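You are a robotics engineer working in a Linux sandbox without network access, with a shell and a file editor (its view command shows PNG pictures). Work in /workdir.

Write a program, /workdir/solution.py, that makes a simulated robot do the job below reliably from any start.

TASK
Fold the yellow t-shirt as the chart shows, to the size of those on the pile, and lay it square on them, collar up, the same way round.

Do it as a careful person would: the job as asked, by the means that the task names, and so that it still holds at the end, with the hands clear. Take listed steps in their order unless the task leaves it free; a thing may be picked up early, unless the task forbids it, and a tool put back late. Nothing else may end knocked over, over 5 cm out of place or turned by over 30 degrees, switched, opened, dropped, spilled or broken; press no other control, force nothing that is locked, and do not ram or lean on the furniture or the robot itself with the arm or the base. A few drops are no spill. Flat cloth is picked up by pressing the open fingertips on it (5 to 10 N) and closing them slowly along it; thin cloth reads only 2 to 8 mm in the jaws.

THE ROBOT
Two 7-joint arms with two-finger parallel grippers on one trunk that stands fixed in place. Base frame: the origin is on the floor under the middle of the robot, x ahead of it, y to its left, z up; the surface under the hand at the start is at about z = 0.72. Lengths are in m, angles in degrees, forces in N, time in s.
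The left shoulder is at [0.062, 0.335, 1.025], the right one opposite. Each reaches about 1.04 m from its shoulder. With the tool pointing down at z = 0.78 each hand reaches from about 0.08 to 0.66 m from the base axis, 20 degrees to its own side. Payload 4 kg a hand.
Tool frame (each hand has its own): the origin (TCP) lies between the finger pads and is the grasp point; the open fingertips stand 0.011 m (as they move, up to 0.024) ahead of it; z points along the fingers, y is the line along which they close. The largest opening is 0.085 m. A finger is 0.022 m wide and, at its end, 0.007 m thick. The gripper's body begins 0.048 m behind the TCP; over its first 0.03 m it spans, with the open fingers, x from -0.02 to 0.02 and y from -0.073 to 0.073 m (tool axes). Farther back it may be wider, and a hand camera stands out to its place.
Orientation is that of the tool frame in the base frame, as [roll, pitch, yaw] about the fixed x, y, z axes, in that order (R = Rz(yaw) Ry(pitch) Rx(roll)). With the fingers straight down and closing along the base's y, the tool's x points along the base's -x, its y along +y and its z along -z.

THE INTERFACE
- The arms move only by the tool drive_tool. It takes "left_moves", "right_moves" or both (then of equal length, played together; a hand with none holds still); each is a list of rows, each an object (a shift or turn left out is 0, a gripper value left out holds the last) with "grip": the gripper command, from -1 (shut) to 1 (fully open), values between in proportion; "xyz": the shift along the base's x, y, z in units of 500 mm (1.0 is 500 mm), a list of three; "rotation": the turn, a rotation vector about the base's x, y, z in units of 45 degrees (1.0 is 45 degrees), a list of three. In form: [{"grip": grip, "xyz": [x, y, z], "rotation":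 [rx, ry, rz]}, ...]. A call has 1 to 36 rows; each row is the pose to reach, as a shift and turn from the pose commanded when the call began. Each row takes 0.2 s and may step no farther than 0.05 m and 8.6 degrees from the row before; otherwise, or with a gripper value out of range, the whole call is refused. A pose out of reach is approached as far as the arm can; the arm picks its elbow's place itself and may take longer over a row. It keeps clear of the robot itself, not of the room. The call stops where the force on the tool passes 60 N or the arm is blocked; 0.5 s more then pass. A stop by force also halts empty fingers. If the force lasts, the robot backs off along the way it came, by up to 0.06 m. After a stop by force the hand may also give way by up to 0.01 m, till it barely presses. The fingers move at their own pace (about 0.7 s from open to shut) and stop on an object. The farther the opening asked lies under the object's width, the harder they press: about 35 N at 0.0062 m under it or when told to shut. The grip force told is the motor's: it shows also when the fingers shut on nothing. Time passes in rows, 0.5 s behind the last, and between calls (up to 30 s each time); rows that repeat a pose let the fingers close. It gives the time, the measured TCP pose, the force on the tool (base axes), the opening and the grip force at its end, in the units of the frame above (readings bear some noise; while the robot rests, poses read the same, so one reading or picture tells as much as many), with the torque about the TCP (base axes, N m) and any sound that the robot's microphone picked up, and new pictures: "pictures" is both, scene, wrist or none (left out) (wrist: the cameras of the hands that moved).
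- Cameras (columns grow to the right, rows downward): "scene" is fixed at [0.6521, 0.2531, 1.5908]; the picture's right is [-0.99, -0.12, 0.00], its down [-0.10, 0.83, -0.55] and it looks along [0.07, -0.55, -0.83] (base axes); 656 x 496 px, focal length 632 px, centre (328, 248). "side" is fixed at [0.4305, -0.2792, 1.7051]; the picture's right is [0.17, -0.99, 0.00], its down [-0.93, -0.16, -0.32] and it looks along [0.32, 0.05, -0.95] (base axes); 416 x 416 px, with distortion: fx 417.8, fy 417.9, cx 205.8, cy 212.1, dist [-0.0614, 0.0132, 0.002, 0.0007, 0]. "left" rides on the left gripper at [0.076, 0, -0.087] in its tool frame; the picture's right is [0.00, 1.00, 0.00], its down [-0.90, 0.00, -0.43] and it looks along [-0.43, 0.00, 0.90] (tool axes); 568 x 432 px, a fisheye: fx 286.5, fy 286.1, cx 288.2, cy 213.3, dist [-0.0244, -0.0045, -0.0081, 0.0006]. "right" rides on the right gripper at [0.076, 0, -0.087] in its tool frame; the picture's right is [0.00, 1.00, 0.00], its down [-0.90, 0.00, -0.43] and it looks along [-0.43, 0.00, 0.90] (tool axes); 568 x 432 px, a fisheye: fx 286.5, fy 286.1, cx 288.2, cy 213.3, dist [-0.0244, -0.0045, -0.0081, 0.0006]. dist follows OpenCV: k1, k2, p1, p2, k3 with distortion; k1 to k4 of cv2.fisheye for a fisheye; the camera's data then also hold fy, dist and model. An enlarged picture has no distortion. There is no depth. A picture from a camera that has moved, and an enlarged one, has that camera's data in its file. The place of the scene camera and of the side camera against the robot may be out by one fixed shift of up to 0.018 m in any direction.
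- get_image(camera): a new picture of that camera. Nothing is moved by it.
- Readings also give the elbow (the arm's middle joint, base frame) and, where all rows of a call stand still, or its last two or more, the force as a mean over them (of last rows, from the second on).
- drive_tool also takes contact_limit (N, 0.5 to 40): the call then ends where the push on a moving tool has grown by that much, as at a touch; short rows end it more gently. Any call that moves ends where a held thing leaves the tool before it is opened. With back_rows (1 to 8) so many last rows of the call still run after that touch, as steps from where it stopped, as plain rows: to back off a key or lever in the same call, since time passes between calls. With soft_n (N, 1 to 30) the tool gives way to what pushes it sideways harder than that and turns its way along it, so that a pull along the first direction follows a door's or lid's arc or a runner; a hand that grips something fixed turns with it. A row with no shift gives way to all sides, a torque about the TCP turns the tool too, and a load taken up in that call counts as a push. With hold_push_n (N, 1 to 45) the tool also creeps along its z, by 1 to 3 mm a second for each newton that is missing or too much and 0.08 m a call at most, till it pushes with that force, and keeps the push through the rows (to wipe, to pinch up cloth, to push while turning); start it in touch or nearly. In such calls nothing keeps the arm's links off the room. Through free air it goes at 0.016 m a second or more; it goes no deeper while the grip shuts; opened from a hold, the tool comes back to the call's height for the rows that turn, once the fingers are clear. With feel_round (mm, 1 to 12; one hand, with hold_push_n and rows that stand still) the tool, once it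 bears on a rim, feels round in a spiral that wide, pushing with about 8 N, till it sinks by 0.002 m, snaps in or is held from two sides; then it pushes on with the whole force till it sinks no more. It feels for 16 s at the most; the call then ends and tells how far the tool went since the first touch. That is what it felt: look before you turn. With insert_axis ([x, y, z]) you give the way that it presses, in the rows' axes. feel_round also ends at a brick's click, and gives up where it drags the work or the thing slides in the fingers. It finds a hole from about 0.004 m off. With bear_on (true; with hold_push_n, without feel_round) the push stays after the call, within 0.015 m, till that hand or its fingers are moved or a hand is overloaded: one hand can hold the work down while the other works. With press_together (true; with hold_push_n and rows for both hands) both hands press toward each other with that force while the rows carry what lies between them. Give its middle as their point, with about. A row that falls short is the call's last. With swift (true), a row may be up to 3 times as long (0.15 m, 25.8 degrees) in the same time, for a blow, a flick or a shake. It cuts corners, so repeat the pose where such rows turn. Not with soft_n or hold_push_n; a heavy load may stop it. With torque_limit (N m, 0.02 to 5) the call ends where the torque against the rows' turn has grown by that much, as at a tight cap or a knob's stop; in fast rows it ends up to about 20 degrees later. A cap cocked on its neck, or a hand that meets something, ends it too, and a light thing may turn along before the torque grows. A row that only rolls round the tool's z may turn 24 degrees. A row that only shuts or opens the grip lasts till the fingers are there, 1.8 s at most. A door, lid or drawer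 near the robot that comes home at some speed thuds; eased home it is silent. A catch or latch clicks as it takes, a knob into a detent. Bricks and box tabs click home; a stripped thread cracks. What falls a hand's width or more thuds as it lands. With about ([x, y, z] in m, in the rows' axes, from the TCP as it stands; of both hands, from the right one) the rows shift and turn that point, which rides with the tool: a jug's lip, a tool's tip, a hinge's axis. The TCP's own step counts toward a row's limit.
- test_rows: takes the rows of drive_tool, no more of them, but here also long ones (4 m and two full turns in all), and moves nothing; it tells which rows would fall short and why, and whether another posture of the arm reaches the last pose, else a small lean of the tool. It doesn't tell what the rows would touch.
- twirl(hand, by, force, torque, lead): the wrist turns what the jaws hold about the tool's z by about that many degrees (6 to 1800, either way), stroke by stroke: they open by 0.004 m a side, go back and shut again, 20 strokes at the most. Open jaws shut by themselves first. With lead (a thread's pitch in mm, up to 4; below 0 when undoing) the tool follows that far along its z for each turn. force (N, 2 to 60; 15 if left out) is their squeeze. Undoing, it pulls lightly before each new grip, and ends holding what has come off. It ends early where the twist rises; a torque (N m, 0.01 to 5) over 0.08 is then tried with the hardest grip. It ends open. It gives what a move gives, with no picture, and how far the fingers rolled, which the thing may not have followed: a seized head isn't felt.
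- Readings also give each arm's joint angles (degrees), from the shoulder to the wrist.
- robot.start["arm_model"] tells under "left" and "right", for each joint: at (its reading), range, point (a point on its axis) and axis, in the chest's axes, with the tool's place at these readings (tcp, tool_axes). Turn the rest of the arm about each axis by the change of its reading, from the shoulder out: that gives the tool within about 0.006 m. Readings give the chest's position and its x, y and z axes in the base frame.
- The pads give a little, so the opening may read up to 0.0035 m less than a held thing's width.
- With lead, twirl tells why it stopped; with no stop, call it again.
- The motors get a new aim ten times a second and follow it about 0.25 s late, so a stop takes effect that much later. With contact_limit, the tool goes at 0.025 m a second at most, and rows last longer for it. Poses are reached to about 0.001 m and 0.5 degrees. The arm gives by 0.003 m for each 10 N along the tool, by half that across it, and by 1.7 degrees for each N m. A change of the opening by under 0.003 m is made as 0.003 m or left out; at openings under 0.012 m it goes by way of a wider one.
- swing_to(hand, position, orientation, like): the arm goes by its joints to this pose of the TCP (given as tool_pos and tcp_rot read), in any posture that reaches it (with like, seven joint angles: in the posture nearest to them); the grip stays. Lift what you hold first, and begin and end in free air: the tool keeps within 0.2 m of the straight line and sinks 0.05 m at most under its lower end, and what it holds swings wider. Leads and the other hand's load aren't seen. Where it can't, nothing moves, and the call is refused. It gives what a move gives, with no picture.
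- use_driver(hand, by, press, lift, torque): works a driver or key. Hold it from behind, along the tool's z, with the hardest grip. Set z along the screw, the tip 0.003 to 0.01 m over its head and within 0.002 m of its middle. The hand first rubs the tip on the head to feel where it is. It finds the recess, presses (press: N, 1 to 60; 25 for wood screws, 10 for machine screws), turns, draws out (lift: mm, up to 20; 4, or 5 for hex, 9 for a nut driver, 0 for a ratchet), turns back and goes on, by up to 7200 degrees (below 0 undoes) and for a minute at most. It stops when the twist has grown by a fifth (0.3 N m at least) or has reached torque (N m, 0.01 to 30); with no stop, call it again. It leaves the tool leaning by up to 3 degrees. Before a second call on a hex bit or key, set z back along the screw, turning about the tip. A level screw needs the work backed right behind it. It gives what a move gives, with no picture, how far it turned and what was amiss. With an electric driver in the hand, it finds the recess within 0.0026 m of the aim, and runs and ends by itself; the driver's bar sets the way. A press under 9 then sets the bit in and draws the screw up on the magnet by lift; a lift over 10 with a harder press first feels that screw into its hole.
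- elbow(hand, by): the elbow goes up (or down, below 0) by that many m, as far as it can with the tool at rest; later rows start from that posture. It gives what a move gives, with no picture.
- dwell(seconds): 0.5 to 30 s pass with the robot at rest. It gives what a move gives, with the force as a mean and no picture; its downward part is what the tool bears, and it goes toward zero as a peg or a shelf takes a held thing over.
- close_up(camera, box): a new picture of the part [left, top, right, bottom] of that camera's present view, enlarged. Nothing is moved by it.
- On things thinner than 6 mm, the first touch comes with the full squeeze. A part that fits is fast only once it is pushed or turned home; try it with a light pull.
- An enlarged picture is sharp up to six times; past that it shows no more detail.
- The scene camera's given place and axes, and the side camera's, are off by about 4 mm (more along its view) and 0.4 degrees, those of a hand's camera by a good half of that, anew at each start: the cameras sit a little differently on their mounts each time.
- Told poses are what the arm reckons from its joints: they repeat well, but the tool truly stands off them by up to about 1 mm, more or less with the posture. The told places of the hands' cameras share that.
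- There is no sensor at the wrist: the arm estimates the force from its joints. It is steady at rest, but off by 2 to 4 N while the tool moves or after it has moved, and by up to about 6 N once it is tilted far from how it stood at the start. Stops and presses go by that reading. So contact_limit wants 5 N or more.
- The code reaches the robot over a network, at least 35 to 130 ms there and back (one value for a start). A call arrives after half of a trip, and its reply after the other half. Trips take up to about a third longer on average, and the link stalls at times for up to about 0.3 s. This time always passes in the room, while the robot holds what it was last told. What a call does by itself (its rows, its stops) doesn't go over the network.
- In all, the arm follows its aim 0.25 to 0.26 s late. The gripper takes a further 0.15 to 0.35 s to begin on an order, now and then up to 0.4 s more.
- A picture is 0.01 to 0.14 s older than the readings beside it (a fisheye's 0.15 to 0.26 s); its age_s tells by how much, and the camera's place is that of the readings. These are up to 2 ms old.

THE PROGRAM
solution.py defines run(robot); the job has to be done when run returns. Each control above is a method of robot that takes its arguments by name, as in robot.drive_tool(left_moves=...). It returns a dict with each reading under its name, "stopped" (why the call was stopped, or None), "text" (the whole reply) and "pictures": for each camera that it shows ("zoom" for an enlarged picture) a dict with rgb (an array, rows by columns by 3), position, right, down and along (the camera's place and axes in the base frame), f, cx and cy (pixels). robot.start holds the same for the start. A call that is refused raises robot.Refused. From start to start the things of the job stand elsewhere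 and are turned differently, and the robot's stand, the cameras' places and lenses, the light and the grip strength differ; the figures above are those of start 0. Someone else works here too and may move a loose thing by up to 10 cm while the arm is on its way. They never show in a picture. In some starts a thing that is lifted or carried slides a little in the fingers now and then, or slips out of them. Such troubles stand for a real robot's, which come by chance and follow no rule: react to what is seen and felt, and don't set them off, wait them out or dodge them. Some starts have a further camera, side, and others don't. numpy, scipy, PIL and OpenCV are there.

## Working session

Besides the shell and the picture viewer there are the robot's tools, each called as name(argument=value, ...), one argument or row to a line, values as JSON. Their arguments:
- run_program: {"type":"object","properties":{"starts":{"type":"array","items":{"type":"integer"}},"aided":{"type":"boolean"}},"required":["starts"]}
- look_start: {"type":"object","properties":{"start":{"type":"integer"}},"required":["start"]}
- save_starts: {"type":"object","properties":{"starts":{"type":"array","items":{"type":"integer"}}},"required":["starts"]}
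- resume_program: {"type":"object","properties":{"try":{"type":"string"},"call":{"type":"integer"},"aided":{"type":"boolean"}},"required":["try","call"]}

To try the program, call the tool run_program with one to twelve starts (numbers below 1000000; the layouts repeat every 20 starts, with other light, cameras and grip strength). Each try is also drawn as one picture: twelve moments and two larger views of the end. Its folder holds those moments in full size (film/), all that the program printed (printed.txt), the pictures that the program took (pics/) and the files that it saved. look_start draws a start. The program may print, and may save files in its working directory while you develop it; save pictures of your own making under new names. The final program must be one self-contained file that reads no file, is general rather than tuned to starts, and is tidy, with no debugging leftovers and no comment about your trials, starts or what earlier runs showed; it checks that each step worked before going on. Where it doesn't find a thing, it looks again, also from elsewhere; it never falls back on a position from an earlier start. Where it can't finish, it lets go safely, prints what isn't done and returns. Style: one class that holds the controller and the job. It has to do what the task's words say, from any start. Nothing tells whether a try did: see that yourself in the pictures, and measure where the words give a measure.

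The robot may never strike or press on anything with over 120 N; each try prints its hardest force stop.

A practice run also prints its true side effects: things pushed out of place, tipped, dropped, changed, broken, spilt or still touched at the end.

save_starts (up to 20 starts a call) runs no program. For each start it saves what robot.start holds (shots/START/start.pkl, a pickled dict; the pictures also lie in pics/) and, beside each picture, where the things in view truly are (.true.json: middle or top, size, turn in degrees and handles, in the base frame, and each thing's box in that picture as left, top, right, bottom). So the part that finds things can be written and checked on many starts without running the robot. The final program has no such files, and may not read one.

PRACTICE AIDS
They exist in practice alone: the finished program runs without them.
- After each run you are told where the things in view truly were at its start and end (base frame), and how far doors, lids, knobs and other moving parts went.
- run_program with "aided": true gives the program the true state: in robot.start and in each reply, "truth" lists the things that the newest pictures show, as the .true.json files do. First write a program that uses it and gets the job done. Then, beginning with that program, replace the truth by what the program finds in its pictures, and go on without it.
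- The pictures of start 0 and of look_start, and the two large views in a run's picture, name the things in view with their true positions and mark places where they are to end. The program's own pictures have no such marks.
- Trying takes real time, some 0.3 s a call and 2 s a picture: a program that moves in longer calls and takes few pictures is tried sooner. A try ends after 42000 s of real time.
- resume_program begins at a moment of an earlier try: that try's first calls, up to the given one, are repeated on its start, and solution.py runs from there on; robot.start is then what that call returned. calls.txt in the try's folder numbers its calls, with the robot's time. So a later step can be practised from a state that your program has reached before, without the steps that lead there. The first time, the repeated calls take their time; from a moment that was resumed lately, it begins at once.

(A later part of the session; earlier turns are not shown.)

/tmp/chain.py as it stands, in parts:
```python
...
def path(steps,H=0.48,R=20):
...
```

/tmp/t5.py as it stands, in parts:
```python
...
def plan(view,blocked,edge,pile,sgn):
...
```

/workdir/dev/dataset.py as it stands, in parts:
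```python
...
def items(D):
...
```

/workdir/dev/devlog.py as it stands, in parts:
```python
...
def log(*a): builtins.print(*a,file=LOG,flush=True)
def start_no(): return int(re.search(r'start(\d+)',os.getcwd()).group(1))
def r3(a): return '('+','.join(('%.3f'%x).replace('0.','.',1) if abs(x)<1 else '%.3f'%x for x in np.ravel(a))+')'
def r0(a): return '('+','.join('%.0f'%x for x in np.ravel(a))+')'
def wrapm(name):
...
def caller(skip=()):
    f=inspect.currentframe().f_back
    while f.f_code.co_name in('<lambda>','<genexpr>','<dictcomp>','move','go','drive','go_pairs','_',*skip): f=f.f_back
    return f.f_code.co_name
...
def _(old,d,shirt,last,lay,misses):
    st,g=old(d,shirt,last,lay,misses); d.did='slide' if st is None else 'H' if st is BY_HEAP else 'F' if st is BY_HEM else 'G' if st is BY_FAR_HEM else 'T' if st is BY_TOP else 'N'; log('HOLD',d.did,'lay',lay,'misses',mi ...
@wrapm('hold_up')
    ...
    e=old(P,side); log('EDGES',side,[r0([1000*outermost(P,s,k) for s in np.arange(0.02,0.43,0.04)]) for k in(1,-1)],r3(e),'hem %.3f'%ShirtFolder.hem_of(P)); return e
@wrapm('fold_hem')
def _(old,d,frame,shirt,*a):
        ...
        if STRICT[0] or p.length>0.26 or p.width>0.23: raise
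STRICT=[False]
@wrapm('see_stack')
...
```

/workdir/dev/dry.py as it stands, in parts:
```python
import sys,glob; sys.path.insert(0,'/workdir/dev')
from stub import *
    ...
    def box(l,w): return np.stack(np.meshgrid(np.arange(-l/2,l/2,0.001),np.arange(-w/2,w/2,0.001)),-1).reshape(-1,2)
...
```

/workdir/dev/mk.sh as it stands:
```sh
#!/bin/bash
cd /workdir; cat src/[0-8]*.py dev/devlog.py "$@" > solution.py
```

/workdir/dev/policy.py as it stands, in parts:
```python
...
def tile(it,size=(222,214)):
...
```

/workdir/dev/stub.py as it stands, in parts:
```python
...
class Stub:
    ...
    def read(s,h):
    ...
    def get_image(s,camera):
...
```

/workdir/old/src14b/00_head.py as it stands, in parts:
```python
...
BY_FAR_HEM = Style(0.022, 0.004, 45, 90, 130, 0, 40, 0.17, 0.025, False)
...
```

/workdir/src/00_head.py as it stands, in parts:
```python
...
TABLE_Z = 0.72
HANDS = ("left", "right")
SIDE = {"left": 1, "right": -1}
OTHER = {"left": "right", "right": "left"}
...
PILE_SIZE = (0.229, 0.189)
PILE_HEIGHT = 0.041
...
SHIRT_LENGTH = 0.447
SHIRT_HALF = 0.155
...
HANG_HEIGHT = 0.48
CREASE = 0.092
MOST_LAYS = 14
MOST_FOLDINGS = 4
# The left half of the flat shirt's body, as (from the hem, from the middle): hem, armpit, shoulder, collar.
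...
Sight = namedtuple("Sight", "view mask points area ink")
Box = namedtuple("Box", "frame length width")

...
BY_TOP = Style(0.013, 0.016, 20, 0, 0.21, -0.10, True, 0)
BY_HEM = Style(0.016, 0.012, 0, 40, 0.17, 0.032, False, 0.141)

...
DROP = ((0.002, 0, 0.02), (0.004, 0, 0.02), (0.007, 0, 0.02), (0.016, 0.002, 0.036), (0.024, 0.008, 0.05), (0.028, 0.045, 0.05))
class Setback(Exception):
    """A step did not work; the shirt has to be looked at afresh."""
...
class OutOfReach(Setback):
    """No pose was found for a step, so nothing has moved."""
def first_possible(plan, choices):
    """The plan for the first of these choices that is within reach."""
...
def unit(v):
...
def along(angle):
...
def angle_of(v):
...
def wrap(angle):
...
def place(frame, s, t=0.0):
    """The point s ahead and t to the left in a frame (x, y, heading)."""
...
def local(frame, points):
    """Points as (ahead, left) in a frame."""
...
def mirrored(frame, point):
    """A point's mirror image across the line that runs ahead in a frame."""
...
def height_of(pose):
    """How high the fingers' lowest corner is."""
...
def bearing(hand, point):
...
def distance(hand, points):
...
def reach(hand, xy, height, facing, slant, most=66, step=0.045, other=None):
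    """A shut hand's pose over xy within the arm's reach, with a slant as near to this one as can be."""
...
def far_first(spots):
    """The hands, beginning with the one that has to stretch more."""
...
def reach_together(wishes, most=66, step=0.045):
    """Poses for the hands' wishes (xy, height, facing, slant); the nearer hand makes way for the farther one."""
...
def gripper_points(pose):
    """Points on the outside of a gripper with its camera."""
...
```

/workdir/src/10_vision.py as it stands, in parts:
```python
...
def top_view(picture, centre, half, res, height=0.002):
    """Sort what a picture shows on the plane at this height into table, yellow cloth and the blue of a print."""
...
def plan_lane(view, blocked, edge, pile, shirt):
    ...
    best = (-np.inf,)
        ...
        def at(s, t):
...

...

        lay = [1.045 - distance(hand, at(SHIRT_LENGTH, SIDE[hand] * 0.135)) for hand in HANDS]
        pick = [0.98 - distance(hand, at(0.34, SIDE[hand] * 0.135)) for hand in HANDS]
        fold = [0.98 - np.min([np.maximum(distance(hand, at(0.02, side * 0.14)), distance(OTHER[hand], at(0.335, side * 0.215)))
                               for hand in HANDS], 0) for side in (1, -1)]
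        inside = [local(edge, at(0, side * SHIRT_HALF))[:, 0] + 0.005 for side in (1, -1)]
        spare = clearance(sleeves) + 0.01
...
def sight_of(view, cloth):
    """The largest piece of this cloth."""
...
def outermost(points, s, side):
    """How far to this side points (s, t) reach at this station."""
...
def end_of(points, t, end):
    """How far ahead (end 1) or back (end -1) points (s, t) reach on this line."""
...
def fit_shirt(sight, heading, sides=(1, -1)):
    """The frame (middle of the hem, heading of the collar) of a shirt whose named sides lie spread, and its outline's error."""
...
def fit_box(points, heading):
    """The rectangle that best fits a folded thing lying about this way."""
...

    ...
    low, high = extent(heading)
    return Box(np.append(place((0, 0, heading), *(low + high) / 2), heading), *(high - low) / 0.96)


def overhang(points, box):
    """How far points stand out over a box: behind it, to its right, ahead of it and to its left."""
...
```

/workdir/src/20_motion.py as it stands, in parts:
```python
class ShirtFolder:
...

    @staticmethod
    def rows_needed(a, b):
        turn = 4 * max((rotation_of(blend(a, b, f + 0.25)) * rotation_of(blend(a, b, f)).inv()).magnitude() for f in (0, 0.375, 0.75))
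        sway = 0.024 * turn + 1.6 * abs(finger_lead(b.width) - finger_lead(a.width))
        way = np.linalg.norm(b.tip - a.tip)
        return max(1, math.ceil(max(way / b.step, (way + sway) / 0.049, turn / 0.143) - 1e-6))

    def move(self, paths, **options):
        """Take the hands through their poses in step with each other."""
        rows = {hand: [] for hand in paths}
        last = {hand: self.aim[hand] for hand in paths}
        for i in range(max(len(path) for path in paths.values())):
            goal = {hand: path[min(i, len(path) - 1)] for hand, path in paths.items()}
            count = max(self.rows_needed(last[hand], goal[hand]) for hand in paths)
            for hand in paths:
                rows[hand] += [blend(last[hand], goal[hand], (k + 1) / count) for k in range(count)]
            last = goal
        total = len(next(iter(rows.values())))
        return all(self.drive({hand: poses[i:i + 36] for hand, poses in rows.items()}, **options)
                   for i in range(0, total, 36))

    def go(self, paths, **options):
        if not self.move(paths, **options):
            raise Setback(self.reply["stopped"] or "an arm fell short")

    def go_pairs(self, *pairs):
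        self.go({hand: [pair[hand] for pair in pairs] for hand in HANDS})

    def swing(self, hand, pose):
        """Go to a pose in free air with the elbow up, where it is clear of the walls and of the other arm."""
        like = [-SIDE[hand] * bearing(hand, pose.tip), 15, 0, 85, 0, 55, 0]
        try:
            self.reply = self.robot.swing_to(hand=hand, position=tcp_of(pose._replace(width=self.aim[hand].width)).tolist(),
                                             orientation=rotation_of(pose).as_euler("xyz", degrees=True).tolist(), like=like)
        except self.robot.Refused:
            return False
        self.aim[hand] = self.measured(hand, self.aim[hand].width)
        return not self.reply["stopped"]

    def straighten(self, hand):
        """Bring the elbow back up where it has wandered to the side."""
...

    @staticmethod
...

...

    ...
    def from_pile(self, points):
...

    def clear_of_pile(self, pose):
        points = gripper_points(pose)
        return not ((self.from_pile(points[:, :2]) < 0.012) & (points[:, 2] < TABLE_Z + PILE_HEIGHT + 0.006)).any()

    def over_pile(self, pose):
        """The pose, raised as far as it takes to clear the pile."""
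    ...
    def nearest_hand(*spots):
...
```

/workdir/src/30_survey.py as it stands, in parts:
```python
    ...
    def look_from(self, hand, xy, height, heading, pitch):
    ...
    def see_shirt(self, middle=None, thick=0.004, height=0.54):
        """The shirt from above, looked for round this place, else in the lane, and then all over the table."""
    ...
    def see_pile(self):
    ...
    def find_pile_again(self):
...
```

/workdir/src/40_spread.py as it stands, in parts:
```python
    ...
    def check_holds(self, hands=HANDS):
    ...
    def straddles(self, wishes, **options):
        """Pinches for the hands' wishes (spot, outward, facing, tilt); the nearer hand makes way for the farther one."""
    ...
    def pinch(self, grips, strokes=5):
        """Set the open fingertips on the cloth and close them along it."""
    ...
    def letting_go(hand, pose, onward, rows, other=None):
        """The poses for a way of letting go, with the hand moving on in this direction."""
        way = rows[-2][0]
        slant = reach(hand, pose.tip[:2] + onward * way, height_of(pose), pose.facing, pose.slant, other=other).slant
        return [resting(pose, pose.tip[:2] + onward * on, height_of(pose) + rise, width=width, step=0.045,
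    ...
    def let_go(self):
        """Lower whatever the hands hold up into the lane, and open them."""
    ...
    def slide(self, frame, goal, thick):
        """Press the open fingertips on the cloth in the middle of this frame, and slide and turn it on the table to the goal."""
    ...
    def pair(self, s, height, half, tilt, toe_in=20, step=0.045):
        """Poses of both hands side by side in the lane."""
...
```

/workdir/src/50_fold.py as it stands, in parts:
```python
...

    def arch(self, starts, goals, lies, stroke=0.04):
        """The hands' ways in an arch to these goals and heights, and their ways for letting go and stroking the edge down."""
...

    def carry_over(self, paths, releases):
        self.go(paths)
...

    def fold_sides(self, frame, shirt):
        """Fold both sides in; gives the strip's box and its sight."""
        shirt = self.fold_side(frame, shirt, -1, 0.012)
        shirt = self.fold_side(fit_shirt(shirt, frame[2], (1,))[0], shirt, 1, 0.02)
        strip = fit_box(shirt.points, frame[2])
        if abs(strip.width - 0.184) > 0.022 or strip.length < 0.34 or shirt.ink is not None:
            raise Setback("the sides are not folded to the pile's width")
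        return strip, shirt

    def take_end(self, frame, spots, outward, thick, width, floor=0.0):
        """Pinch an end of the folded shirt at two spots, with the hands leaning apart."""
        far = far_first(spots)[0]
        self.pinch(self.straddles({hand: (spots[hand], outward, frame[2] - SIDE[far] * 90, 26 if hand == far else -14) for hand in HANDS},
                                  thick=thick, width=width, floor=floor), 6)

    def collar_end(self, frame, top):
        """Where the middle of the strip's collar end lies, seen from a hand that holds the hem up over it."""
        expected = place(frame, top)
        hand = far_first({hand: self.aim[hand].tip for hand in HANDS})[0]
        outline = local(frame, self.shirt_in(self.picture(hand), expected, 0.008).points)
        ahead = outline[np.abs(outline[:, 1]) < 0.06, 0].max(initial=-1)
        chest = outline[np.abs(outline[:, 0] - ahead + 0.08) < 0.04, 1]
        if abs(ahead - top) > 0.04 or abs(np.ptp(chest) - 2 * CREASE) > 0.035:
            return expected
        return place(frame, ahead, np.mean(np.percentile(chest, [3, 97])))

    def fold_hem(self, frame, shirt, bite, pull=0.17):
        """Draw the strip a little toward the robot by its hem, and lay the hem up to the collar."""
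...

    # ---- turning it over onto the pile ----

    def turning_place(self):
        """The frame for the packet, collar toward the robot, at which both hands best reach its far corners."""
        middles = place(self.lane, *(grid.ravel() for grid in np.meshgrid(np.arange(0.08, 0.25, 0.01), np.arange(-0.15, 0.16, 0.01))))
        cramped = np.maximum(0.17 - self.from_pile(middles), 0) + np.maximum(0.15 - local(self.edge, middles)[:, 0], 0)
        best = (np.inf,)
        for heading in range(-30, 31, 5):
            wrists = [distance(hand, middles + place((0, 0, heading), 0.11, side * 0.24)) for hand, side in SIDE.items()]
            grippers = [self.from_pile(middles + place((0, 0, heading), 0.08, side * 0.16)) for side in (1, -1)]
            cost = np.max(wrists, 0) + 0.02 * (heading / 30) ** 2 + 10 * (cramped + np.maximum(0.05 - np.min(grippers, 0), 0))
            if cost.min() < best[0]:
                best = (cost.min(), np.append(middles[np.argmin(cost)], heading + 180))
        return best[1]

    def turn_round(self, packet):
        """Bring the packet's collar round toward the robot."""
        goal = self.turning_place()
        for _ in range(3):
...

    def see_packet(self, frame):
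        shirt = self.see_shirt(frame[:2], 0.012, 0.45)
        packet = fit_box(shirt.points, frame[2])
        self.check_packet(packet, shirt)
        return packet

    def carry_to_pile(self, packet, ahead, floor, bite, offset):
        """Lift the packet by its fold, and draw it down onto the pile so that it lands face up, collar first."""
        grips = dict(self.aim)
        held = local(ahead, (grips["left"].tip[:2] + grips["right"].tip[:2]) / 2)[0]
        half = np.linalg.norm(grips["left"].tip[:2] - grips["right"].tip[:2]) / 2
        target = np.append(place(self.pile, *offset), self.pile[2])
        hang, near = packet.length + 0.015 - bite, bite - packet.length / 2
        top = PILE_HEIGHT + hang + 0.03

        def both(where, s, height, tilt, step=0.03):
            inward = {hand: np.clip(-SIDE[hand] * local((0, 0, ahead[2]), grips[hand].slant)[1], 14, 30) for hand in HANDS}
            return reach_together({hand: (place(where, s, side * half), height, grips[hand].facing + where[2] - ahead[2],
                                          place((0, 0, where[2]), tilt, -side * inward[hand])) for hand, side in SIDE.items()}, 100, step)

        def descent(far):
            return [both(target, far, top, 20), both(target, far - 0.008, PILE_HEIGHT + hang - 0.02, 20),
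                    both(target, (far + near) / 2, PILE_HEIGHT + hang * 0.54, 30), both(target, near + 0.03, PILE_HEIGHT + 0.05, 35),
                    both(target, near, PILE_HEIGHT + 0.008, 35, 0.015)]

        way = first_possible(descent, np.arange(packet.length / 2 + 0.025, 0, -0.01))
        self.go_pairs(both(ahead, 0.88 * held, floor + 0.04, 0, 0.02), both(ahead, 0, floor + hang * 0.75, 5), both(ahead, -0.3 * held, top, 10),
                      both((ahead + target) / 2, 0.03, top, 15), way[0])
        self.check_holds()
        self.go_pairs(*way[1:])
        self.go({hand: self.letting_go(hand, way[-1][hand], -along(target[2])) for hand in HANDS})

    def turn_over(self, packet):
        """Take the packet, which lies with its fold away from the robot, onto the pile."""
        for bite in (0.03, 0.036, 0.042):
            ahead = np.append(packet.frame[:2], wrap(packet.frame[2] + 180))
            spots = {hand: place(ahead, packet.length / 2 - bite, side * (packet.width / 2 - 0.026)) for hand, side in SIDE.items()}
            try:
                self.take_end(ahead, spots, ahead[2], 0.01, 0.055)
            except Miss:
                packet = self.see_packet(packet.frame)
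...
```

```bash
cd /workdir; cat > dev/ed.py <<'E'
def sub(f,a,b,n=1):
    f='/workdir/'+f; s=open(f).read(); assert s.count(a)>=1,(f,a); open(f,'w').write(s.replace(a,b) if n==0 else s.replace(a,b,n))
def between(f,a,b,new):
    f='/workdir/'+f; s=open(f).read(); i=s.index(a); j=s.index(b,i) if b else len(s); open(f,'w').write(s[:i]+new+s[j:])
H,V,M,U,S,F,J,D='src/00_head.py','src/10_vision.py','src/20_motion.py','src/30_survey.py','src/40_spread.py','src/50_fold.py','src/60_job.py','dev/devlog.py'
E
PYTHONPATH=dev python3 - <<'E'
from ed import *
sub(H,'Box = namedtuple("Box", "frame length width")','# A folded shirt: the rectangle that it fills, and the places (ahead, left) of its cells in that rectangle\'s frame.\nBox = namedtuple("Box", "frame length width points")')
sub(H,'CREASE = 0.092\n','CREASE = 0.092\nRELEASE_LEAN = 0\n')
sub(V,'''    return Box(np.append(place((0, 0, heading), *(low + high) / 2), heading), *(high - low) / 0.96)
''','''    frame = np.append(place((0, 0, heading), *(low + high) / 2), heading)
    return Box(frame, *(high - low) / 0.96, local(frame, points))
''')
between(V,'def overhang',None,'''def overhang(box):
    """How far a box's points stand out over it: behind it, to its right, ahead of it and to its left."""
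    return np.concatenate([-box.points.min(0), box.points.max(0)]) - np.tile([box.length, box.width], 2) / 2
''')
sub(M,'''    def clear_of_pile(self, pose):
        points = gripper_points(pose)
        return not ((self.from_pile(points[:, :2]) < 0.012) & (points[:, 2] < TABLE_Z + PILE_HEIGHT + 0.006)).any()
''','''    def clear_of_pile(self, pose, by=0.006):
        points = gripper_points(pose)
        return not ((self.from_pile(points[:, :2]) < 0.012) & (points[:, 2] < TABLE_Z + PILE_HEIGHT + by)).any()
''')
between(F,'    def arch','    def carry_over','''    def arch(self, starts, goals, lies, lean=0):
        """The hands' ways in an arch to these goals and heights, and their ways for letting go there."""
        ways = {hand: goals[hand] - starts[hand].tip[:2] for hand in goals}
        count = 2 * max(4, *(math.ceil(np.linalg.norm(way) / 0.052) for way in ways.values()))
        last = reach_together({hand: (goals[hand], lies[hand], start.facing, start.slant - lean * unit(ways[hand])) for hand, start in starts.items()})
        pairs = [reach_together({hand: (start.tip[:2] + ways[hand] * (1 - math.cos(math.pi * f)) / 2,
                                        max(height_of(start), 0) * (1 - f) + lies[hand] * f + 0.4 * np.linalg.norm(ways[hand]) * math.sin(math.pi * f),
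                                        start.facing, start.slant + (last[hand].slant - start.slant) * f)
                                 for hand, start in starts.items()}, 80) for f in np.linspace(0, 1, count + 1)[1:]]
        releases = {}
        for hand in far_first(goals):
            releases[hand] = self.letting_go(hand, pairs[-1][hand], unit(ways[hand]), DROP, releases.get(OTHER[hand], [None])[-1])
        return {hand: [self.over_pile(pair[hand]) for pair in pairs] for hand in goals}, releases

''')
between(F,'    @staticmethod\n    def loose_ends','    def fold_sides','''    @staticmethod
    def loose_ends(outline, side):
        """The hem's corner and the sleeve's end, as (s, |t|), where they lie outside this side's crease."""
        outside = outline[side * outline[:, 1] > CREASE + 0.024]
        ends = []
        if (outside[:, 0] < 0.12).any():
            s = outside[:, 0].min() + 0.018
            ends.append((s, outermost(outline, s + 0.01, side)))
        sleeve = outside[outside[:, 0] > 0.23]
        if len(sleeve):
            cuff = sleeve[side * sleeve[:, 1] > (side * sleeve[:, 1]).max() - 0.02, 0]
            s = max(cuff.max() - 0.016, cuff.mean())
            ends.append((s, outermost(outline, s, side)))
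        return ends

    def plan_side(self, frame, side, lie, ends, bite):
        """The pinches and ways, with the least slant of the hands, that lay these loose ends over onto the back."""
        plans = []
        for hands in (HANDS, HANDS[::-1]):
            wishes, goals, lies = {}, {}, {}
            for hand, (s, t) in zip(hands, ends):
                at_hem = s < 0.2
                wishes[hand] = place(frame, s, side * (t - bite)), frame[2] + side * 90, frame[2], 20 if at_hem else 10
                goals[hand] = place(frame, s - 0.005 * at_hem, side * (2 * CREASE - t + min(bite, t - CREASE - 0.01)))
                lies[hand] = 0.008 if at_hem else lie
            try:
                grips = self.straddles(wishes, turns=32)
                ways = self.arch({hand: grip[1] for hand, grip in grips.items()}, goals, lies, RELEASE_LEAN)
            except OutOfReach:
                continue
            plans.append((sum(np.linalg.norm(way[i].slant) ** 2 for way in ways[0].values() for i in (0, -1)), grips, ways))
        if not plans:
            raise OutOfReach("the hands do not reach a side of the shirt")
        return min(plans, key=lambda plan: plan[0])[1:]

    @staticmethod
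    def shares(ends):
        return ends, ends[:1], ends[-1:]

    def fold_side(self, frame, shirt, side, lie):
        """Take one side by its sleeve and its hem, and lay it over onto the back."""
        misses = 0
        for _ in range(6):
            ends = self.loose_ends(local(frame, shirt.points), side)
            if not ends:
                return shirt
            choices = [(taken, bite + 0.006 * misses) for taken in self.shares(ends) for bite in (0.022, 0.03)]
            grips, ways = first_possible(lambda choice: self.plan_side(frame, side, lie, *choice), choices)
            try:
                self.pinch(grips)
                self.carry_over(*ways)
            except Miss:
                misses += 1
            except Setback:
                self.let_go()
            shirt = self.see_shirt(thick=0.007)
        raise Setback("a side would not stay folded")

''')
between(F,'    def fold_sides','    def collar_end','''    def fold_sides(self, frame, shirt):
        """Fold both sides in; gives the strip's box."""
        shirt = self.fold_side(frame, shirt, -1, 0.012)
        shirt = self.fold_side(fit_shirt(shirt, frame[2], (1,))[0], shirt, 1, 0.016)
        strip = fit_box(shirt.points, frame[2])
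        self.check_strip(strip, shirt)
        return strip

    @staticmethod
    def check_strip(strip, shirt):
        if abs(strip.width - 0.184) > 0.022 or strip.length < 0.34 or shirt.ink is not None:
            raise Setback("the sides are not folded to the pile's width")

    @staticmethod
    def near_corners(frame, outline, bite):
        """The spots at which the hands are to pinch the near end of the folded shirt."""
        ends = {hand: end_of(outline, side * 0.065, -1) + bite for hand, side in SIDE.items()}
        return {hand: place(frame, ends[hand], side * (outermost(outline, ends[hand] + 0.01, side) - 0.019)) for hand, side in SIDE.items()}

    def end_grips(self, frame, spots, far, thick, width):
        """Pinches across the near end of the folded shirt, with the hands leaning apart and the far one's camera on top."""
        return self.straddles({hand: (spots[hand], frame[2] + 180, frame[2] - SIDE[far] * 90, 26 if hand == far else -14) for hand in HANDS},
                              thick=thick, width=width, turns=24)

''')
between(F,'    def fold_hem','    # ---- turning it over','''    def fold_hem(self, strip, bite, pull=0.17):
        """Draw the strip a little toward the robot by its hem, and lay the hem up to the collar."""
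        frame, outline = strip.frame, strip.points
        top = outline[np.abs(outline[:, 1]) < 0.06, 0].max() - pull
        spots = self.near_corners(frame, outline, bite)
        grips = self.end_grips(frame, spots, far_first(spots)[0], 0.004, bite + 0.022)
        held = local(frame, [grips[hand][1].tip[:2] for hand in HANDS])

        def drawn(share):
            poses = reach_together({hand: (place(frame, held[:, 0].mean() - share * pull, t), 0.02, grips[hand][1].facing, grips[hand][1].slant)
                                    for hand, t in zip(HANDS, held[:, 1])}, step=0.025)
            return {hand: self.over_pile(pose) for hand, pose in poses.items()}

        def ways(collar):
            heading = angle_of(collar - (starts["left"].tip + starts["right"].tip)[:2] / 2)
            crease = np.append(collar - 0.226 * along(heading), heading + 90)
            return self.arch(starts, {hand: mirrored(crease, starts[hand].tip[:2]) for hand in HANDS}, dict.fromkeys(HANDS, 0.02))

        starts = drawn(1)
        rise = {hand: [drawn(0.3)[hand], drawn(0.6)[hand], starts[hand], *path[:len(path) // 2]] for hand, path in ways(place(frame, top))[0].items()}
        self.pinch(grips, 6)
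        self.go(rise)
        seen = self.collar_end(frame, top)
        paths, releases = first_possible(ways, [seen, (seen + place(frame, top)) / 2, place(frame, top)])
        self.carry_over({hand: path[len(path) // 2:] for hand, path in paths.items()}, releases)

    @staticmethod
    def check_packet(packet):
        sticking_out = overhang(packet) - (0, 0, 0.018, 0)
        if abs(packet.length - 0.21) > 0.022 or abs(packet.width - 0.186) > 0.021 or sticking_out.max() > 0.015:
            raise Setback("the shirt is not folded square and to the pile's size")

    def fold(self, frame, shirt):
        """Fold the shirt that lies spread in this frame; gives the packet's box."""
        strip = self.fold_sides(frame, shirt)
        for bite in (0.032, 0.037, 0.042):
            try:
                self.fold_hem(strip, bite)
            except Miss:
                strip = fit_box(self.see_shirt(thick=0.007).points, strip.frame[2])
                continue
            packet = fit_box(self.see_shirt(thick=0.012).points, strip.frame[2])
            self.check_packet(packet)
            return packet
        raise Setback("the hem could not be picked up")

''')
between(F,'    def turning_place','    def turn_round','''    def turning_place(self):
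        """The frame for the packet, collar toward the robot, at which both hands best reach its near corners."""
        middles = place(self.lane, *(grid.ravel() for grid in np.meshgrid(np.arange(0.08, 0.25, 0.01), np.arange(-0.12, 0.13, 0.01))))
        cramped = np.maximum(0.18 - self.from_pile(middles), 0) + np.maximum(0.165 - local(self.edge, middles)[:, 0], 0)
        best = (np.inf,)
        for heading in range(-30, 31, 5):
            corners = [middles + place((0, 0, heading), -0.14, side * 0.09) for side in (1, -1)]
            wrists = [distance(hand, middles + place((0, 0, heading), -0.07, side * 0.24)) for hand, side in SIDE.items()]
            grippers = [self.from_pile(middles + place((0, 0, heading), -0.09, side * 0.16)) for side in (1, -1)]
            tight = np.maximum(0.06 - np.min(grippers, 0), 0) + np.maximum(0.02 - np.min([local(self.edge, c)[:, 0] for c in corners], 0), 0)
            cost = np.max(wrists, 0) + 0.03 * (heading / 30) ** 2 + 10 * (cramped + tight)
            if cost.min() < best[0]:
                best = (cost.min(), np.append(middles[np.argmin(cost)], heading + 180))
        return best[1]

''')
between(F,'    def see_packet',None,'''    def see_packet(self, frame):
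        packet = fit_box(self.see_shirt(frame[:2], 0.012, 0.45).points, frame[2])
        self.check_packet(packet)
        return packet

    def plan_transfer(self, packet, bite):
        """The pinches at the packet's open end, and the ways that hang it up, draw it face up onto the pile, and let go."""
        ahead = np.append(packet.frame[:2], wrap(packet.frame[2] + 180))
        outline = -packet.points
        spots = self.near_corners(ahead, outline, bite)
        far = max(HANDS, key=lambda hand: max(distance(hand, spots[hand]), distance(hand, place(self.pile, 0.05, SIDE[hand] * 0.07))))
        grips = self.end_grips(ahead, spots, far, 0.008, bite + 0.026)
        held = {hand: local(ahead, grips[hand][1].tip[:2]) for hand in HANDS}
        fold = {hand: end_of(outline, side * 0.055, 1) for hand, side in SIDE.items()}
        hang = {hand: fold[hand] - held[hand][0] for hand in HANDS}
        middle = np.mean([side * outermost(outline, s, side) for side in (1, -1) for s in (-0.06, 0, 0.06)])
        start, end = -PILE_SIZE[0] / 2 - 0.012, -PILE_SIZE[0] / 2 + 0.006

        def pose(hand, frame, s, height, tilt, other, step):
            inward = np.clip(-SIDE[hand] * local((0, 0, ahead[2]), grips[hand][1].slant)[1], 14, 26)
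            return reach(hand, place(frame, s, held[hand][1] - middle * (frame is not ahead)), height, grips[hand][1].facing + frame[2] - ahead[2],
                         place((0, 0, frame[2]), tilt, -SIDE[hand] * inward), 100, step, other)

        def both(frame, s, height, tilt=0, step=0.03):
            poses = {}
            for hand in far_first({hand: place(frame, s(hand), held[hand][1]) for hand in HANDS}):
                poses[hand] = pose(hand, frame, s(hand), height(hand), tilt, poses.get(OTHER[hand]), step)
            return poses

        def top(hand):
            return PILE_HEIGHT + hang[hand] + 0.035

        lift = [both(ahead, lambda hand: held[hand][0] + on * hang[hand], lambda hand: up * top(hand), step=step)
                for on, up, step in ((0.08, 0.2, 0.02), (0.45, 0.62, 0.03), (0.75, 1, 0.03))]
        lift += [both(frame, lambda hand: s, top) for frame, s in (((ahead + self.pile) / 2, -0.04), (self.pile, start))]
        descent = [both(self.pile, lambda hand: start, lambda hand: PILE_HEIGHT + hang[hand] + 0.005)]
        for f in np.linspace(0, 1, 11)[1:]:
            poses = dict(descent[-1])
            for hand in far_first({hand: poses[hand].tip for hand in HANDS}):
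                s = start + (end + hang[hand] - start) * (f + 0.17 * math.sin(math.pi * f))
                try:
                    next_pose = pose(hand, self.pile, s, PILE_HEIGHT + 0.012 + (hang[hand] - 0.007) * (1 - f), -10 * f, poses[OTHER[hand]], 0.03)
                except OutOfReach:
                    continue
                if self.clear_of_pile(next_pose, 0.011) and gripper_points(next_pose)[:, 2].min() > TABLE_Z + 0.015:
                    poses[hand] = next_pose
            descent.append(poses)
        releases = {hand: first_possible(lambda share: self.letting_go(hand, descent[-1][hand], share * along(self.pile[2]), DROP), (1, 0.5, 0))
                    for hand in HANDS}
        return grips, lift, descent, releases

    def turn_over(self, packet):
        """Take the packet, which lies face down with its collar toward the robot, onto the pile."""
        for bite in (0.036, 0.041, 0.046):
            grips, lift, descent, releases = self.plan_transfer(packet, bite)
            try:
                self.pinch(grips, 6)
            except Miss:
                packet = self.see_packet(packet.frame)
                continue
            self.go_pairs(*lift)
            self.carry_over({hand: [pair[hand] for pair in descent] for hand in HANDS}, releases)
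            return
        raise Setback("the folded shirt could not be picked up")

    def see_stack(self):
        """How far the shirt stands out over the pile (see overhang), and whether its print is on top."""
        view = top_view(self.see_pile(), self.pile[:2], 0.3, 0.002, PILE_HEIGHT + 0.01)
        stack = sight_of(view, view.cloth | view.ink)
        return overhang(Box(self.pile, *PILE_SIZE, local(self.pile, stack.points))), stack.ink is not None

    def stack(self, packet):
        packet = self.turn_round(packet)
        self.find_pile_again()
        self.turn_over(packet)
        standing_out, face_up = self.see_stack()
        return face_up and standing_out.max() < 0.022
''')
sub(D,"'G' if st is BY_FAR_HEM else ","")
between(D,"@wrapm('fold_hem')","STRICT=[False]",'''@wrapm('check_strip')
def _(old,b,shirt):
    log('STRIP',r3(b.frame),r3(b[1:3]),'over',r0(1000*overhang(b)))
    try: old(b,shirt)
    except Setback:
        if STRICT[0] or b.width>0.23: raise
@wrapm('check_packet')
def _(old,p):
    log('PACKET',r3(p.frame),r3(p[1:3]),'over',r0(1000*overhang(p)))
    try: old(p)
    except Setback:
        if STRICT[0] or p.length>0.26 or p.width>0.23: raise
@wrapm('plan_transfer')
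def _(old,d,p,bite):
    o=old(d,p,bite); log('TRANSFER',*['%s %s h%.3f f%.0f s%s'%(h[0],r3(local(d.pile,q.tip[:2])),height_of(q)-PILE_HEIGHT,q.facing-d.pile[2],r0(local((0,0,d.pile[2]),q.slant))) for h,q in o[2][-1].items()]); return o
''')
sub(V,"inside = [local(edge, at(0, side * SHIRT_HALF))[:, 0] + 0.005 for side in (1, -1)]","inside = [local(edge, at(0, side * SHIRT_HALF))[:, 0] - 0.005 for side in (1, -1)]")
sub(V,"lay = [1.045 - distance(hand, at(SHIRT_LENGTH, SIDE[hand] * 0.135)) for hand in HANDS]","lay = [1.045 - distance(hand, at(SHIRT_LENGTH - 0.03, SIDE[hand] * 0.135)) for hand in HANDS]")
sub(V,"pick = [0.98 - distance(hand, at(0.34, SIDE[hand] * 0.135)) for hand in HANDS]","pick = [0.98 - distance(hand, at(0.31, SIDE[hand] * 0.135)) for hand in HANDS]")
sub(V,"fold = [0.98 - np.min","fold = [1.0 - np.min")
E
cat > dev/e10.py <<'E'

def setup(robot): pass
E
dev/mk.sh dev/e10.py; ls /tmp/items.pkl || python3 dev/dataset.py; time python3 dev/dry.py 0 1 2 3 4 5 6 7 8 9 10 11 12 13 14 15 16 17 18 19; grep -h TRANSFER /tmp/x_start{?,1?}/log.txt
```

```text
/tmp/items.pkl
0 t 165 emin -0.61 gap 0.002 at 104 [] 0 [] [' (.530,.000,.000) (.137,.176,.187,.045,.116) SHIRT (']
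1 t 167 emin -0.75 gap 0.016 at 97 [] 0 [] [' (.600,-.305,16.000) (.061,.076,.030,.025,.112) SHIR']
2 t 162 emin -0.32 gap 0.036 at 78 [] 0 [] [' (.540,.285,.000) (.028,.056,.094,.007,.015) SHIRT (']
Not done: the shirt is not folded and on the pile, because the left hand does not reach [ 0.61 -0.54].
3 t 150 emin -0.63 gap -0.012 at 99 [] 0 ["SETBACK reach the left hand does not reach [ 0.61 -0.54] ['work', 'stack', 'turn_over', 'plan_transfer', 'first_possible', 'letting_go', 'reach']"] [' (.640,-.335,12.000) (-.013,.005,-.016,-.016,.051) S']
4 t 168 emin -0.80 gap 0.032 at 97 [] 0 [] [' (.570,-.310,12.000) (.061,.078,.046,.026,.130) SHIR']
5 t 167 emin -0.69 gap 0.045 at 98 [] 0 [] [' (.615,-.290,20.000) (.050,.087,.030,.026,.027) SHIR']
6 t 162 emin -0.48 gap 0.012 at 90 [] 0 [] [' (.550,.075,8.000) (.066,.106,.116,.041,.074) SHIRT ']
7 t 162 emin -0.51 gap 0.012 at 89 [] 0 [] [' (.550,.075,8.000) (.066,.106,.116,.044,.082) SHIRT ']
8 t 162 emin -0.48 gap -0.003 at 89 [] 0 [] [' (.540,.095,4.000) (.085,.123,.138,.041,.060) SHIRT ']
9 t 173 emin -0.37 gap 0.013 at 94 [] 0 [] [' (.525,.385,.000) (-.011,.012,.017,-.005,-.008) SHIR']
10 t 159 emin -0.50 gap -0.009 at 80 [] 0 [] [' (.535,.165,4.000) (.064,.099,.122,.038,.059) SHIRT ']
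11 t 162 emin -0.32 gap 0.015 at 82 [] 0 [] [' (.525,.255,.000) (.055,.084,.128,.040,.026) SHIRT (']
12 t 158 emin -0.32 gap 0.037 at 78 [] 0 [] [' (.565,.230,.000) (.030,.061,.103,.029,.056) SHIRT (']
13 t 167 emin -0.73 gap 0.042 at 107 [] 0 [] [' (.605,-.300,20.000) (.061,.096,.029,.024,.053) SHIR']
14 t 160 emin -0.31 gap 0.002 at 90 [] 0 [] [' (.485,.410,.000) (.008,.028,.014,.005,.008) SHIRT (']
15 t 161 emin -0.41 gap 0.052 at 94 [] 0 [] [' (.495,.390,.000) (.011,.033,.027,.012,.015) SHIRT (']
16 t 160 emin -0.31 gap 0.062 at 77 [] 0 [] [' (.480,.435,.000) (-.003,.016,-.006,-.004,-.007) SHI']
17 t 170 emin -0.64 gap 0.006 at 100 [] 0 [] [' (.635,-.270,16.000) (.031,.060,.035,.024,.056) SHIR']
18 t 158 emin -0.33 gap 0.040 at 78 [] 0 [] [' (.525,.270,.000) (.048,.076,.115,.039,.026) SHIRT (']
19 t 162 emin -0.34 gap 0.014 at 95 [] 0 [] [' (.515,.260,.000) (.061,.090,.129,.026,.051) SHIRT (']
TRANSFER l (.048,.076) h0.046 f-90 s(54,-42) r (.069,-.070) h0.012 f-90 s(6,14)
TRANSFER l (.071,.071) h0.012 f-90 s(34,-40) r (.070,-.076) h0.012 f-90 s(-11,15)
TRANSFER l (.071,.071) h0.012 f-90 s(13,-29) r (.070,-.076) h0.012 f-90 s(8,21)
TRANSFER l (.051,.071) h0.047 f-90 s(65,-17) r (.070,-.076) h0.012 f-90 s(-9,14)
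TRANSFER l (.062,.071) h0.029 f-90 s(41,-27) r (.070,-.076) h0.012 f-90 s(-10,15)
TRANSFER l (.068,.076) h0.012 f-90 s(-3,-34) r (.069,-.070) h0.012 f-90 s(6,7)
TRANSFER l (.068,.076) h0.012 f-90 s(13,-40) r (.069,-.070) h0.012 f-90 s(-2,9)
TRANSFER l (.068,.076) h0.012 f-90 s(37,-35) r (.069,-.070) h0.012 f-90 s(-3,18)
TRANSFER r (.071,-.071) h0.012 f90 s(22,17) l (.070,.075) h0.012 f90 s(-6,-17)
TRANSFER l (.071,.071) h0.012 f-90 s(31,-34) r (.070,-.076) h0.012 f-90 s(-3,15)
TRANSFER l (.071,.071) h0.012 f-90 s(-4,-30) r (.070,-.076) h0.012 f-90 s(15,7)
TRANSFER l (.071,.071) h0.012 f-90 s(21,-24) r (.070,-.076) h0.012 f-90 s(4,19)
TRANSFER l (.051,.071) h0.047 f-90 s(59,-15) r (.070,-.076) h0.012 f-90 s(-9,13)
TRANSFER r (.070,-.076) h0.012 f90 s(-9,26) l (.071,.071) h0.012 f90 s(18,-7)
TRANSFER r (.070,-.076) h0.012 f90 s(0,31) l (.071,.071) h0.012 f90 s(20,-16)
TRANSFER r (.070,-.076) h0.012 f90 s(18,27) l (.071,.071) h0.012 f90 s(12,-15)
TRANSFER l (.062,.071) h0.029 f-90 s(50,-17) r (.070,-.076) h0.012 f-90 s(-9,14)
TRANSFER l (.071,.071) h0.012 f-90 s(4,-32) r (.070,-.076) h0.012 f-90 s(19,14)
TRANSFER l (.071,.071) h0.012 f-90 s(-5,-30) r (.070,-.076) h0.012 f-90 s(-8,16)
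real	1m42.278s
user	1m40.741s
sys	0m1.668s
```

```bash
cd /workdir; PYTHONPATH=dev python3 - <<'E'
from ed import *
sub(S,"slant = reach(hand, pose.tip[:2] + onward * way, height_of(pose), pose.facing, pose.slant, other=other).slant",
"most = max(66, np.linalg.norm(pose.slant) + 3)\n        slant = reach(hand, pose.tip[:2] + onward * way, height_of(pose), pose.facing, pose.slant, most, other=other).slant")
sub(H,"0.032, False, 0.141)","0.032, False, 0.135)")
E
cat > dev/e10.py <<'E'

_rn=ShirtFolder.rows_needed
def rows_needed(a,b):
    if b.step>0.05: return max(1,math.ceil(np.linalg.norm(b.tip-a.tip)/b.step-1e-6))
    return _rn(a,b)
ShirtFolder.rows_needed=staticmethod(rows_needed)
SWIFT=[False]
@wrapm('go')
def _(old,d,paths,**o):
    first=[p[0] for p in paths.values()]
    if first[0].step==0.0495:
        if SWIFT[0]:
            paths={h:[p[0]._replace(step=0.076),*p[1:]] for h,p in paths.items()}
        log('SWING',[max(d.rows_needed(a[h],b[h]) for h in paths) for a,b in((d.aim,{h:p[0] for h,p in paths.items()}),({h:p[0] for h,p in paths.items()},{h:p[1] for h,p in paths.items()}))],r3(local(d.lane,first[0].tip[:2])))
        if SWIFT[0]:
            old(d,{h:p[:4] for h,p in paths.items()},swift=True); paths={h:p[4:] for h,p in paths.items()}
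    return old(d,paths,**o)
def carry_over(d,paths,releases):
    d.go(paths); d.check_holds(paths)
    for c in (*paths,'scene'): d.robot.get_image(camera=c)
    d.go(releases)
ShirtFolder.carry_over=carry_over
def views(d):
    hand=d.nearest_hand(d.pile); h=bearing(hand,d.pile)
    for t in(0.09,-0.09):
        d.look_from(hand,place((*d.pile[:2],h),-0.06,t),0.40,h,0)
    d.robot.get_image(camera='scene')
@wrapm('stack')
def _(old,d,p):
    ok=old(d,p); views(d)
    if start_no() in(46,51,56):
        d.slide(d.pile,np.append(place(d.pile,-0.015,0.015),d.pile[2]),0.075); d.see_stack()
    return ok
def setup(robot):
    global BY_HEM,RELEASE_LEAN
    n=start_no()
    if n in(49,33,46): SWIFT[0]=True; BY_HEM=BY_HEM._replace(swing=0.21)
    if n in(57,46): RELEASE_LEAN=25
    if n==40: ShirtFolder.shares=staticmethod(lambda e:(e[:1],e[-1:]))
    if n==33: ShirtFolder.shares=staticmethod(lambda e:(e[-1:],e[:1]))
E
sed -i "s/'go_pairs','_',/'go_pairs','_','carry_over',/" dev/devlog.py
dev/mk.sh dev/e10.py; python3 dev/dry.py 43 49 56 57 40 33 46 51; for n in 43 49 56 57 40 33 46 51; do grep -h 'SWING\|TRANSF\|Error' /tmp/x_start$n/log.txt; done; grep -v TRUTH /tmp/x_start43/log.txt | cut -c1-220 | tail -48
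```

```text
43 t 174 emin -0.78 gap -0.015 at 99 [] 0 [] [' (.640,-.335,12.000) (-.013,.005,-.016,-.016,.051) S']
49 t 176 emin -0.38 gap 0.029 at 91 [] 0 [] [' (.525,.385,.000) (-.011,.012,.017,-.005,-.008) SHIR']
56 t 171 emin -0.31 gap 0.062 at 77 [] 0 [] [' (.480,.435,.000) (-.003,.016,-.006,-.004,-.007) SHI']
57 t 176 emin -0.64 gap -0.017 at 100 [] 0 [] [' (.635,-.270,16.000) (.031,.060,.035,.024,.056) SHIR']
40 t 163 emin -0.61 gap 0.063 at 73 [] 0 [] [' (.530,.000,.000) (.137,.176,.187,.045,.116) SHIRT (']
33 t 176 emin -0.73 gap 0.064 at 79 [] 0 [] [' (.605,-.300,20.000) (.061,.096,.029,.024,.053) SHIR']
46 t 176 emin -0.48 gap -0.057 at 89 [] 0 [] [' (.550,.075,8.000) (.066,.106,.116,.041,.074) SHIRT ']
51 t 173 emin -0.32 gap 0.015 at 82 [] 0 [] [' (.525,.255,.000) (.055,.084,.128,.040,.026) SHIRT (']
SWING [4, 2] (.407,.170)
TRANSFER l (.051,.071) h0.046 f-90 s(63,-29) r (.070,-.075) h0.012 f-90 s(-11,14)
SWING [3, 2] (.407,.170)
TRANSFER r (.071,-.071) h0.012 f90 s(22,17) l (.070,.075) h0.012 f90 s(-6,-17)
SWING [3, 2] (.417,.170)
TRANSFER r (.070,-.076) h0.012 f90 s(18,27) l (.071,.071) h0.012 f90 s(12,-15)
SWING [5, 2] (.437,.170)
TRANSFER l (.062,.071) h0.029 f-90 s(50,-17) r (.070,-.076) h0.012 f-90 s(-9,14)
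SWING [3, 2] (.447,.170)
TRANSFER l (.048,.076) h0.046 f-90 s(54,-42) r (.069,-.070) h0.012 f-90 s(6,14)
SWING [3, 2] (.447,.170)
TRANSFER l (.051,.071) h0.047 f-90 s(59,-15) r (.070,-.076) h0.012 f-90 s(-9,13)
SWING [3, 2] (.447,.170)
TRANSFER l (.068,.076) h0.012 f-90 s(-3,-34) r (.069,-.070) h0.012 f-90 s(6,7)
SWING [3, 2] (.447,.170)
TRANSFER l (.071,.071) h0.012 f-90 s(-4,-30) r (.070,-.076) h0.012 f-90 s(15,7)
 approach 19r 0s t=77 L(.693,-.245,.761) F(0,0,0) w85.0 J(57,76,14,39,28,40,-68) R(.726,-.404,.757) F(0,0,0) w85.0 J(-6,54,8,79,-31,33,52)
 smooth_hem 9r 0s t=79 L(.602,-.274,.749) F(0,0,0) w85.0 J(67,73,18,50,30,38,-79) R(.635,-.433,.745) F(0,0,0) w85.0 J(-16,48,-0,98,-33,21,64)
 look_from 19r 0s t=84 R(.676,-.327,1.140) F(0,0,0) w85.0 J(7,26,19,58,-16,76,21) L(.591,.428,1.040) F(0,0,0) w85.0 J(-12,25,-3,75,1,70,-1)
EDGES -1 ['(0,163,159,156,156,156,156,213,236,214,136)', '(0,157,157,159,159,161,197,222,240,179,96)'] (.047,.157,.339,.240) hem 0.033
GRIPS r f18 s(19,6)
 approach 11r 0s t=87 R(.719,-.482,.753) F(0,0,0) w40.0 J(-15,54,8,76,-30,37,59) L(.597,.271,1.040) F(0,0,0) w85.0 J(1,25,-9,75,4,71,-3)
 pinch 10r 0s t=89 R(.715,-.466,.723) F(0,0,0) w4.0 J(-14,56,6,79,-32,32,60)
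 fold_side 8r 0s t=91 R(.682,-.383,.732) F(0,0,0) w4.0 J(-6,51,6,90,-33,26,55)
 fold_side 6r 0s t=93 R(.672,-.357,.777) F(0,0,0) w50.0 J(-1,46,9,92,-32,29,51)
 look_from 9r 0s t=96 R(.676,-.327,1.140) F(0,0,0) w85.0 J(10,26,24,59,-19,76,23) L(.591,.428,1.040) F(0,0,0) w85.0 J(-12,25,-3,75,1,70,-1)
EDGES -1 ['(0,163,159,156,156,156,156,213,236,214,136)', '(0,91,92,92,91,92,92,91,92,92,91)'] () hem 0.033
EDGES 1 ['(0,159,156,154,154,154,154,213,235,207,128)', '(0,94,94,94,94,94,94,93,93,93,92)'] (.055,.158,.353,.238) hem 0.032
GRIPS r f18 s(36,11) l f18 s(63,20)
 approach 18r 0s t=100 R(.892,-.015,.756) F(0,0,0) w40.0 J(28,73,20,43,-26,28,8) L(.631,-.181,.759) F(0,0,0) w40.0 J(74,83,27,47,47,59,-117)
 pinch 10r 0s t=102 R(.898,-.029,.726) F(0,0,0) w4.0 J(26,75,18,43,-27,26,11) L(.638,-.196,.729) F(0,0,0) w4.0 J(72,89,26,37,46,63,-114)
 fold_side 10r 0s t=105 L(.659,-.286,.739) F(0,0,0) w4.0 J(72,85,29,43,50,40,-129) R(.973,-.270,.744) F(0,0,0) w4.0 J(2,76,5,40,-29,24,37)
 fold_side 6r 0s t=107 R(.981,-.297,.791) F(0,0,0) w50.0 J(-0,73,3,42,-29,23,40) L(.666,-.313,.794) F(0,0,0) w50.0 J(72,80,29,45,51,36,-129)
 look_from 19r 0s t=111 R(.676,-.327,1.140) F(0,0,0) w85.0 J(6,26,17,58,-15,76,21) L(.591,.428,1.040) F(0,0,0) w85.0 J(-25,26,-24,74,12,71,-9)
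EDGES 1 ['(0,89,89,89,90,90,90,91,91,91,91)', '(0,94,94,94,94,94,94,93,93,93,92)'] () hem 0.031
STRIP (.851,-.277,18.830) (.405,.184) over (3,3,10,3)
GRIPS l f-71 s(13,-25) r f-71 s(-0,15)
 approach 20r 0s t=116 L(.644,-.268,.757) F(0,0,0) w54.0 J(32,75,-37,41,34,44,17) R(.684,-.408,.754) F(0,0,0) w54.0 J(-4,63,26,58,-39,72,-38)
 pinch 11r 0s t=119 L(.665,-.261,.725) F(0,0,0) w4.0 J(31,79,-38,36,33,45,21) R(.705,-.401,.722) F(0,0,0) w4.0 J(-4,68,25,51,-40,73,-40)
 fold_hem 16r 0s t=122 L(.654,-.266,.876) F(0,0,0) w4.0 J(29,62,-36,53,35,37,11) R(.700,-.404,.887) F(0,0,0) w4.0 J(-3,49,27,62,-39,73,-38)
COLLAR (-.000,-.001)
 fold_hem 7r 0s t=124 L(.806,-.216,.749) F(0,0,0) w4.0 J(24,80,-33,41,40,19,21) R(.851,-.354,.744) F(0,0,0) w4.0 J(-2,70,22,45,-48,55,-40)
 fold_hem 6r 0s t=126 L(.833,-.207,.804) F(0,0,0) w50.0 J(21,78,-38,40,40,19,25) R(.878,-.345,.801) F(0,0,0) w50.0 J(-2,69,24,39,-48,58,-44)
 look_from 17r 0s t=130 R(.676,-.327,1.140) F(0,0,0) w85.0 J(8,26,20,58,-17,76,22) L(.591,.428,1.040) F(0,0,0) w85.0 J(-27,27,-27,74,14,72,-10)
PACKET (.773,-.303,19.830) (.211,.185) over (3,3,3,3)
 approach 11r 0s t=133 R(.773,-.302,.778) F(0,0,0) w85.0 J(13,69,30,40,-25,72,-38) L(.554,.547,1.040) F(0,0,0) w85.0 J(-38,26,-23,74,12,71,-8)
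 slide 2r 0s t=134 R(.773,-.302,.725) F(0,0,0) w85.0 J(13,73,30,41,-26,66,-37)
 slide 23r 0s t=139 R(.728,-.316,.725) F(0,0,0) w85.0 J(-2,68,-9,50,9,63,134)
 slide 2r 0s t=140 R(.728,-.316,.775) F(0,0,0) w85.0 J(-2,64,-9,48,9,68,134)
 look_from 17r 0s t=144 R(.581,-.347,1.051) F(0,0,0) w85.0 J(6,14,16,92,-14,54,27) L(.600,.306,1.040) F(0,0,0) w85.0 J(-16,28,-31,74,16,72,-12)
PACKET (.728,-.316,193.000) (.211,.185) over (3,3,3,3)
 look_from 6r 0s t=146 R(.444,-.523,1.059) F(0,0,0) w85.0 J(2,-2,28,110,1,47,-1) L(.549,.102,1.040) F(0,0,0) w85.0 J(3,29,-38,74,20,73,-15)
 swing 0s t=149 left True (25,24,0,75,-0,70,0) 
TRANSFER l (.051,.071) h0.046 f-90 s(63,-29) r (.070,-.075) h0.012 f-90 s(-11,14)
GRIPS l f-77 s(13,-24) r f-77 s(4,15)
 approach 13r 0s t=152 L(.612,-.269,.759) F(0,0,0) w62.0 J(40,68,-14,48,6,38,31) R(.650,-.411,.757) F(0,0,0) w62.0 J(-5,56,23,74,-41,60,-35)
 pinch 11r 0s t=155 L(.638,-.263,.725) F(0,0,0) w4.0 J(38,73,-14,43,6,39,34) R(.676,-.405,.723) F(0,0,0) w4.0 J(-5,61,23,68,-42,61,-37)
 turn_over 29r 0s t=161 L(.470,-.427,.985) F(0,0,0) w4.0 J(41,61,-38,39,8,47,76) R(.376,-.540,.977) F(0,0,0) w4.0 J(-11,16,46,103,-27,73,-64)
 turn_over 15r 0s t=165 L(.606,-.540,.818) F(0,0,0) w4.0 J(50,92,-42,20,23,4,86) R(.527,-.665,.777) F(0,0,0) w4.0 J(-29,62,36,59,-42,84,-66)
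 turn_over 6r 0s t=167 L(.606,-.540,.884) F(0,0,0) w50.0 J(50,85,-35,22,21,8,81) R(.549,-.683,.827) F(0,0,0) w50.0 J(-31,63,36,47,-42,93,-72)
 look_from 16r 0s t=171 R(.444,-.524,1.059) F(0,0,0) w85.0 J(-1,-2,25,110,1,47,-1) L(.549,.102,1.040) F(0,0,0) w85.0 J(26,24,2,75,-1,70,1)
 look_from 4r 0s t=172 R(.485,-.443,.999) F(0,0,0) w85.0 J(6,4,18,116,9,36,-22) L(.560,.127,1.040) F(0,0,0) w85.0 J(24,24,4,75,-2,70,2)
 look_from 5r 0s t=174 R(.404,-.604,.999) F(0,0,0) w85.0 J(-16,4,30,116,-17,37,30) L(.549,.102,1.040) F(0,0,0) w85.0 J(26,24,2,75,-1,70,1)
END 0 min
```

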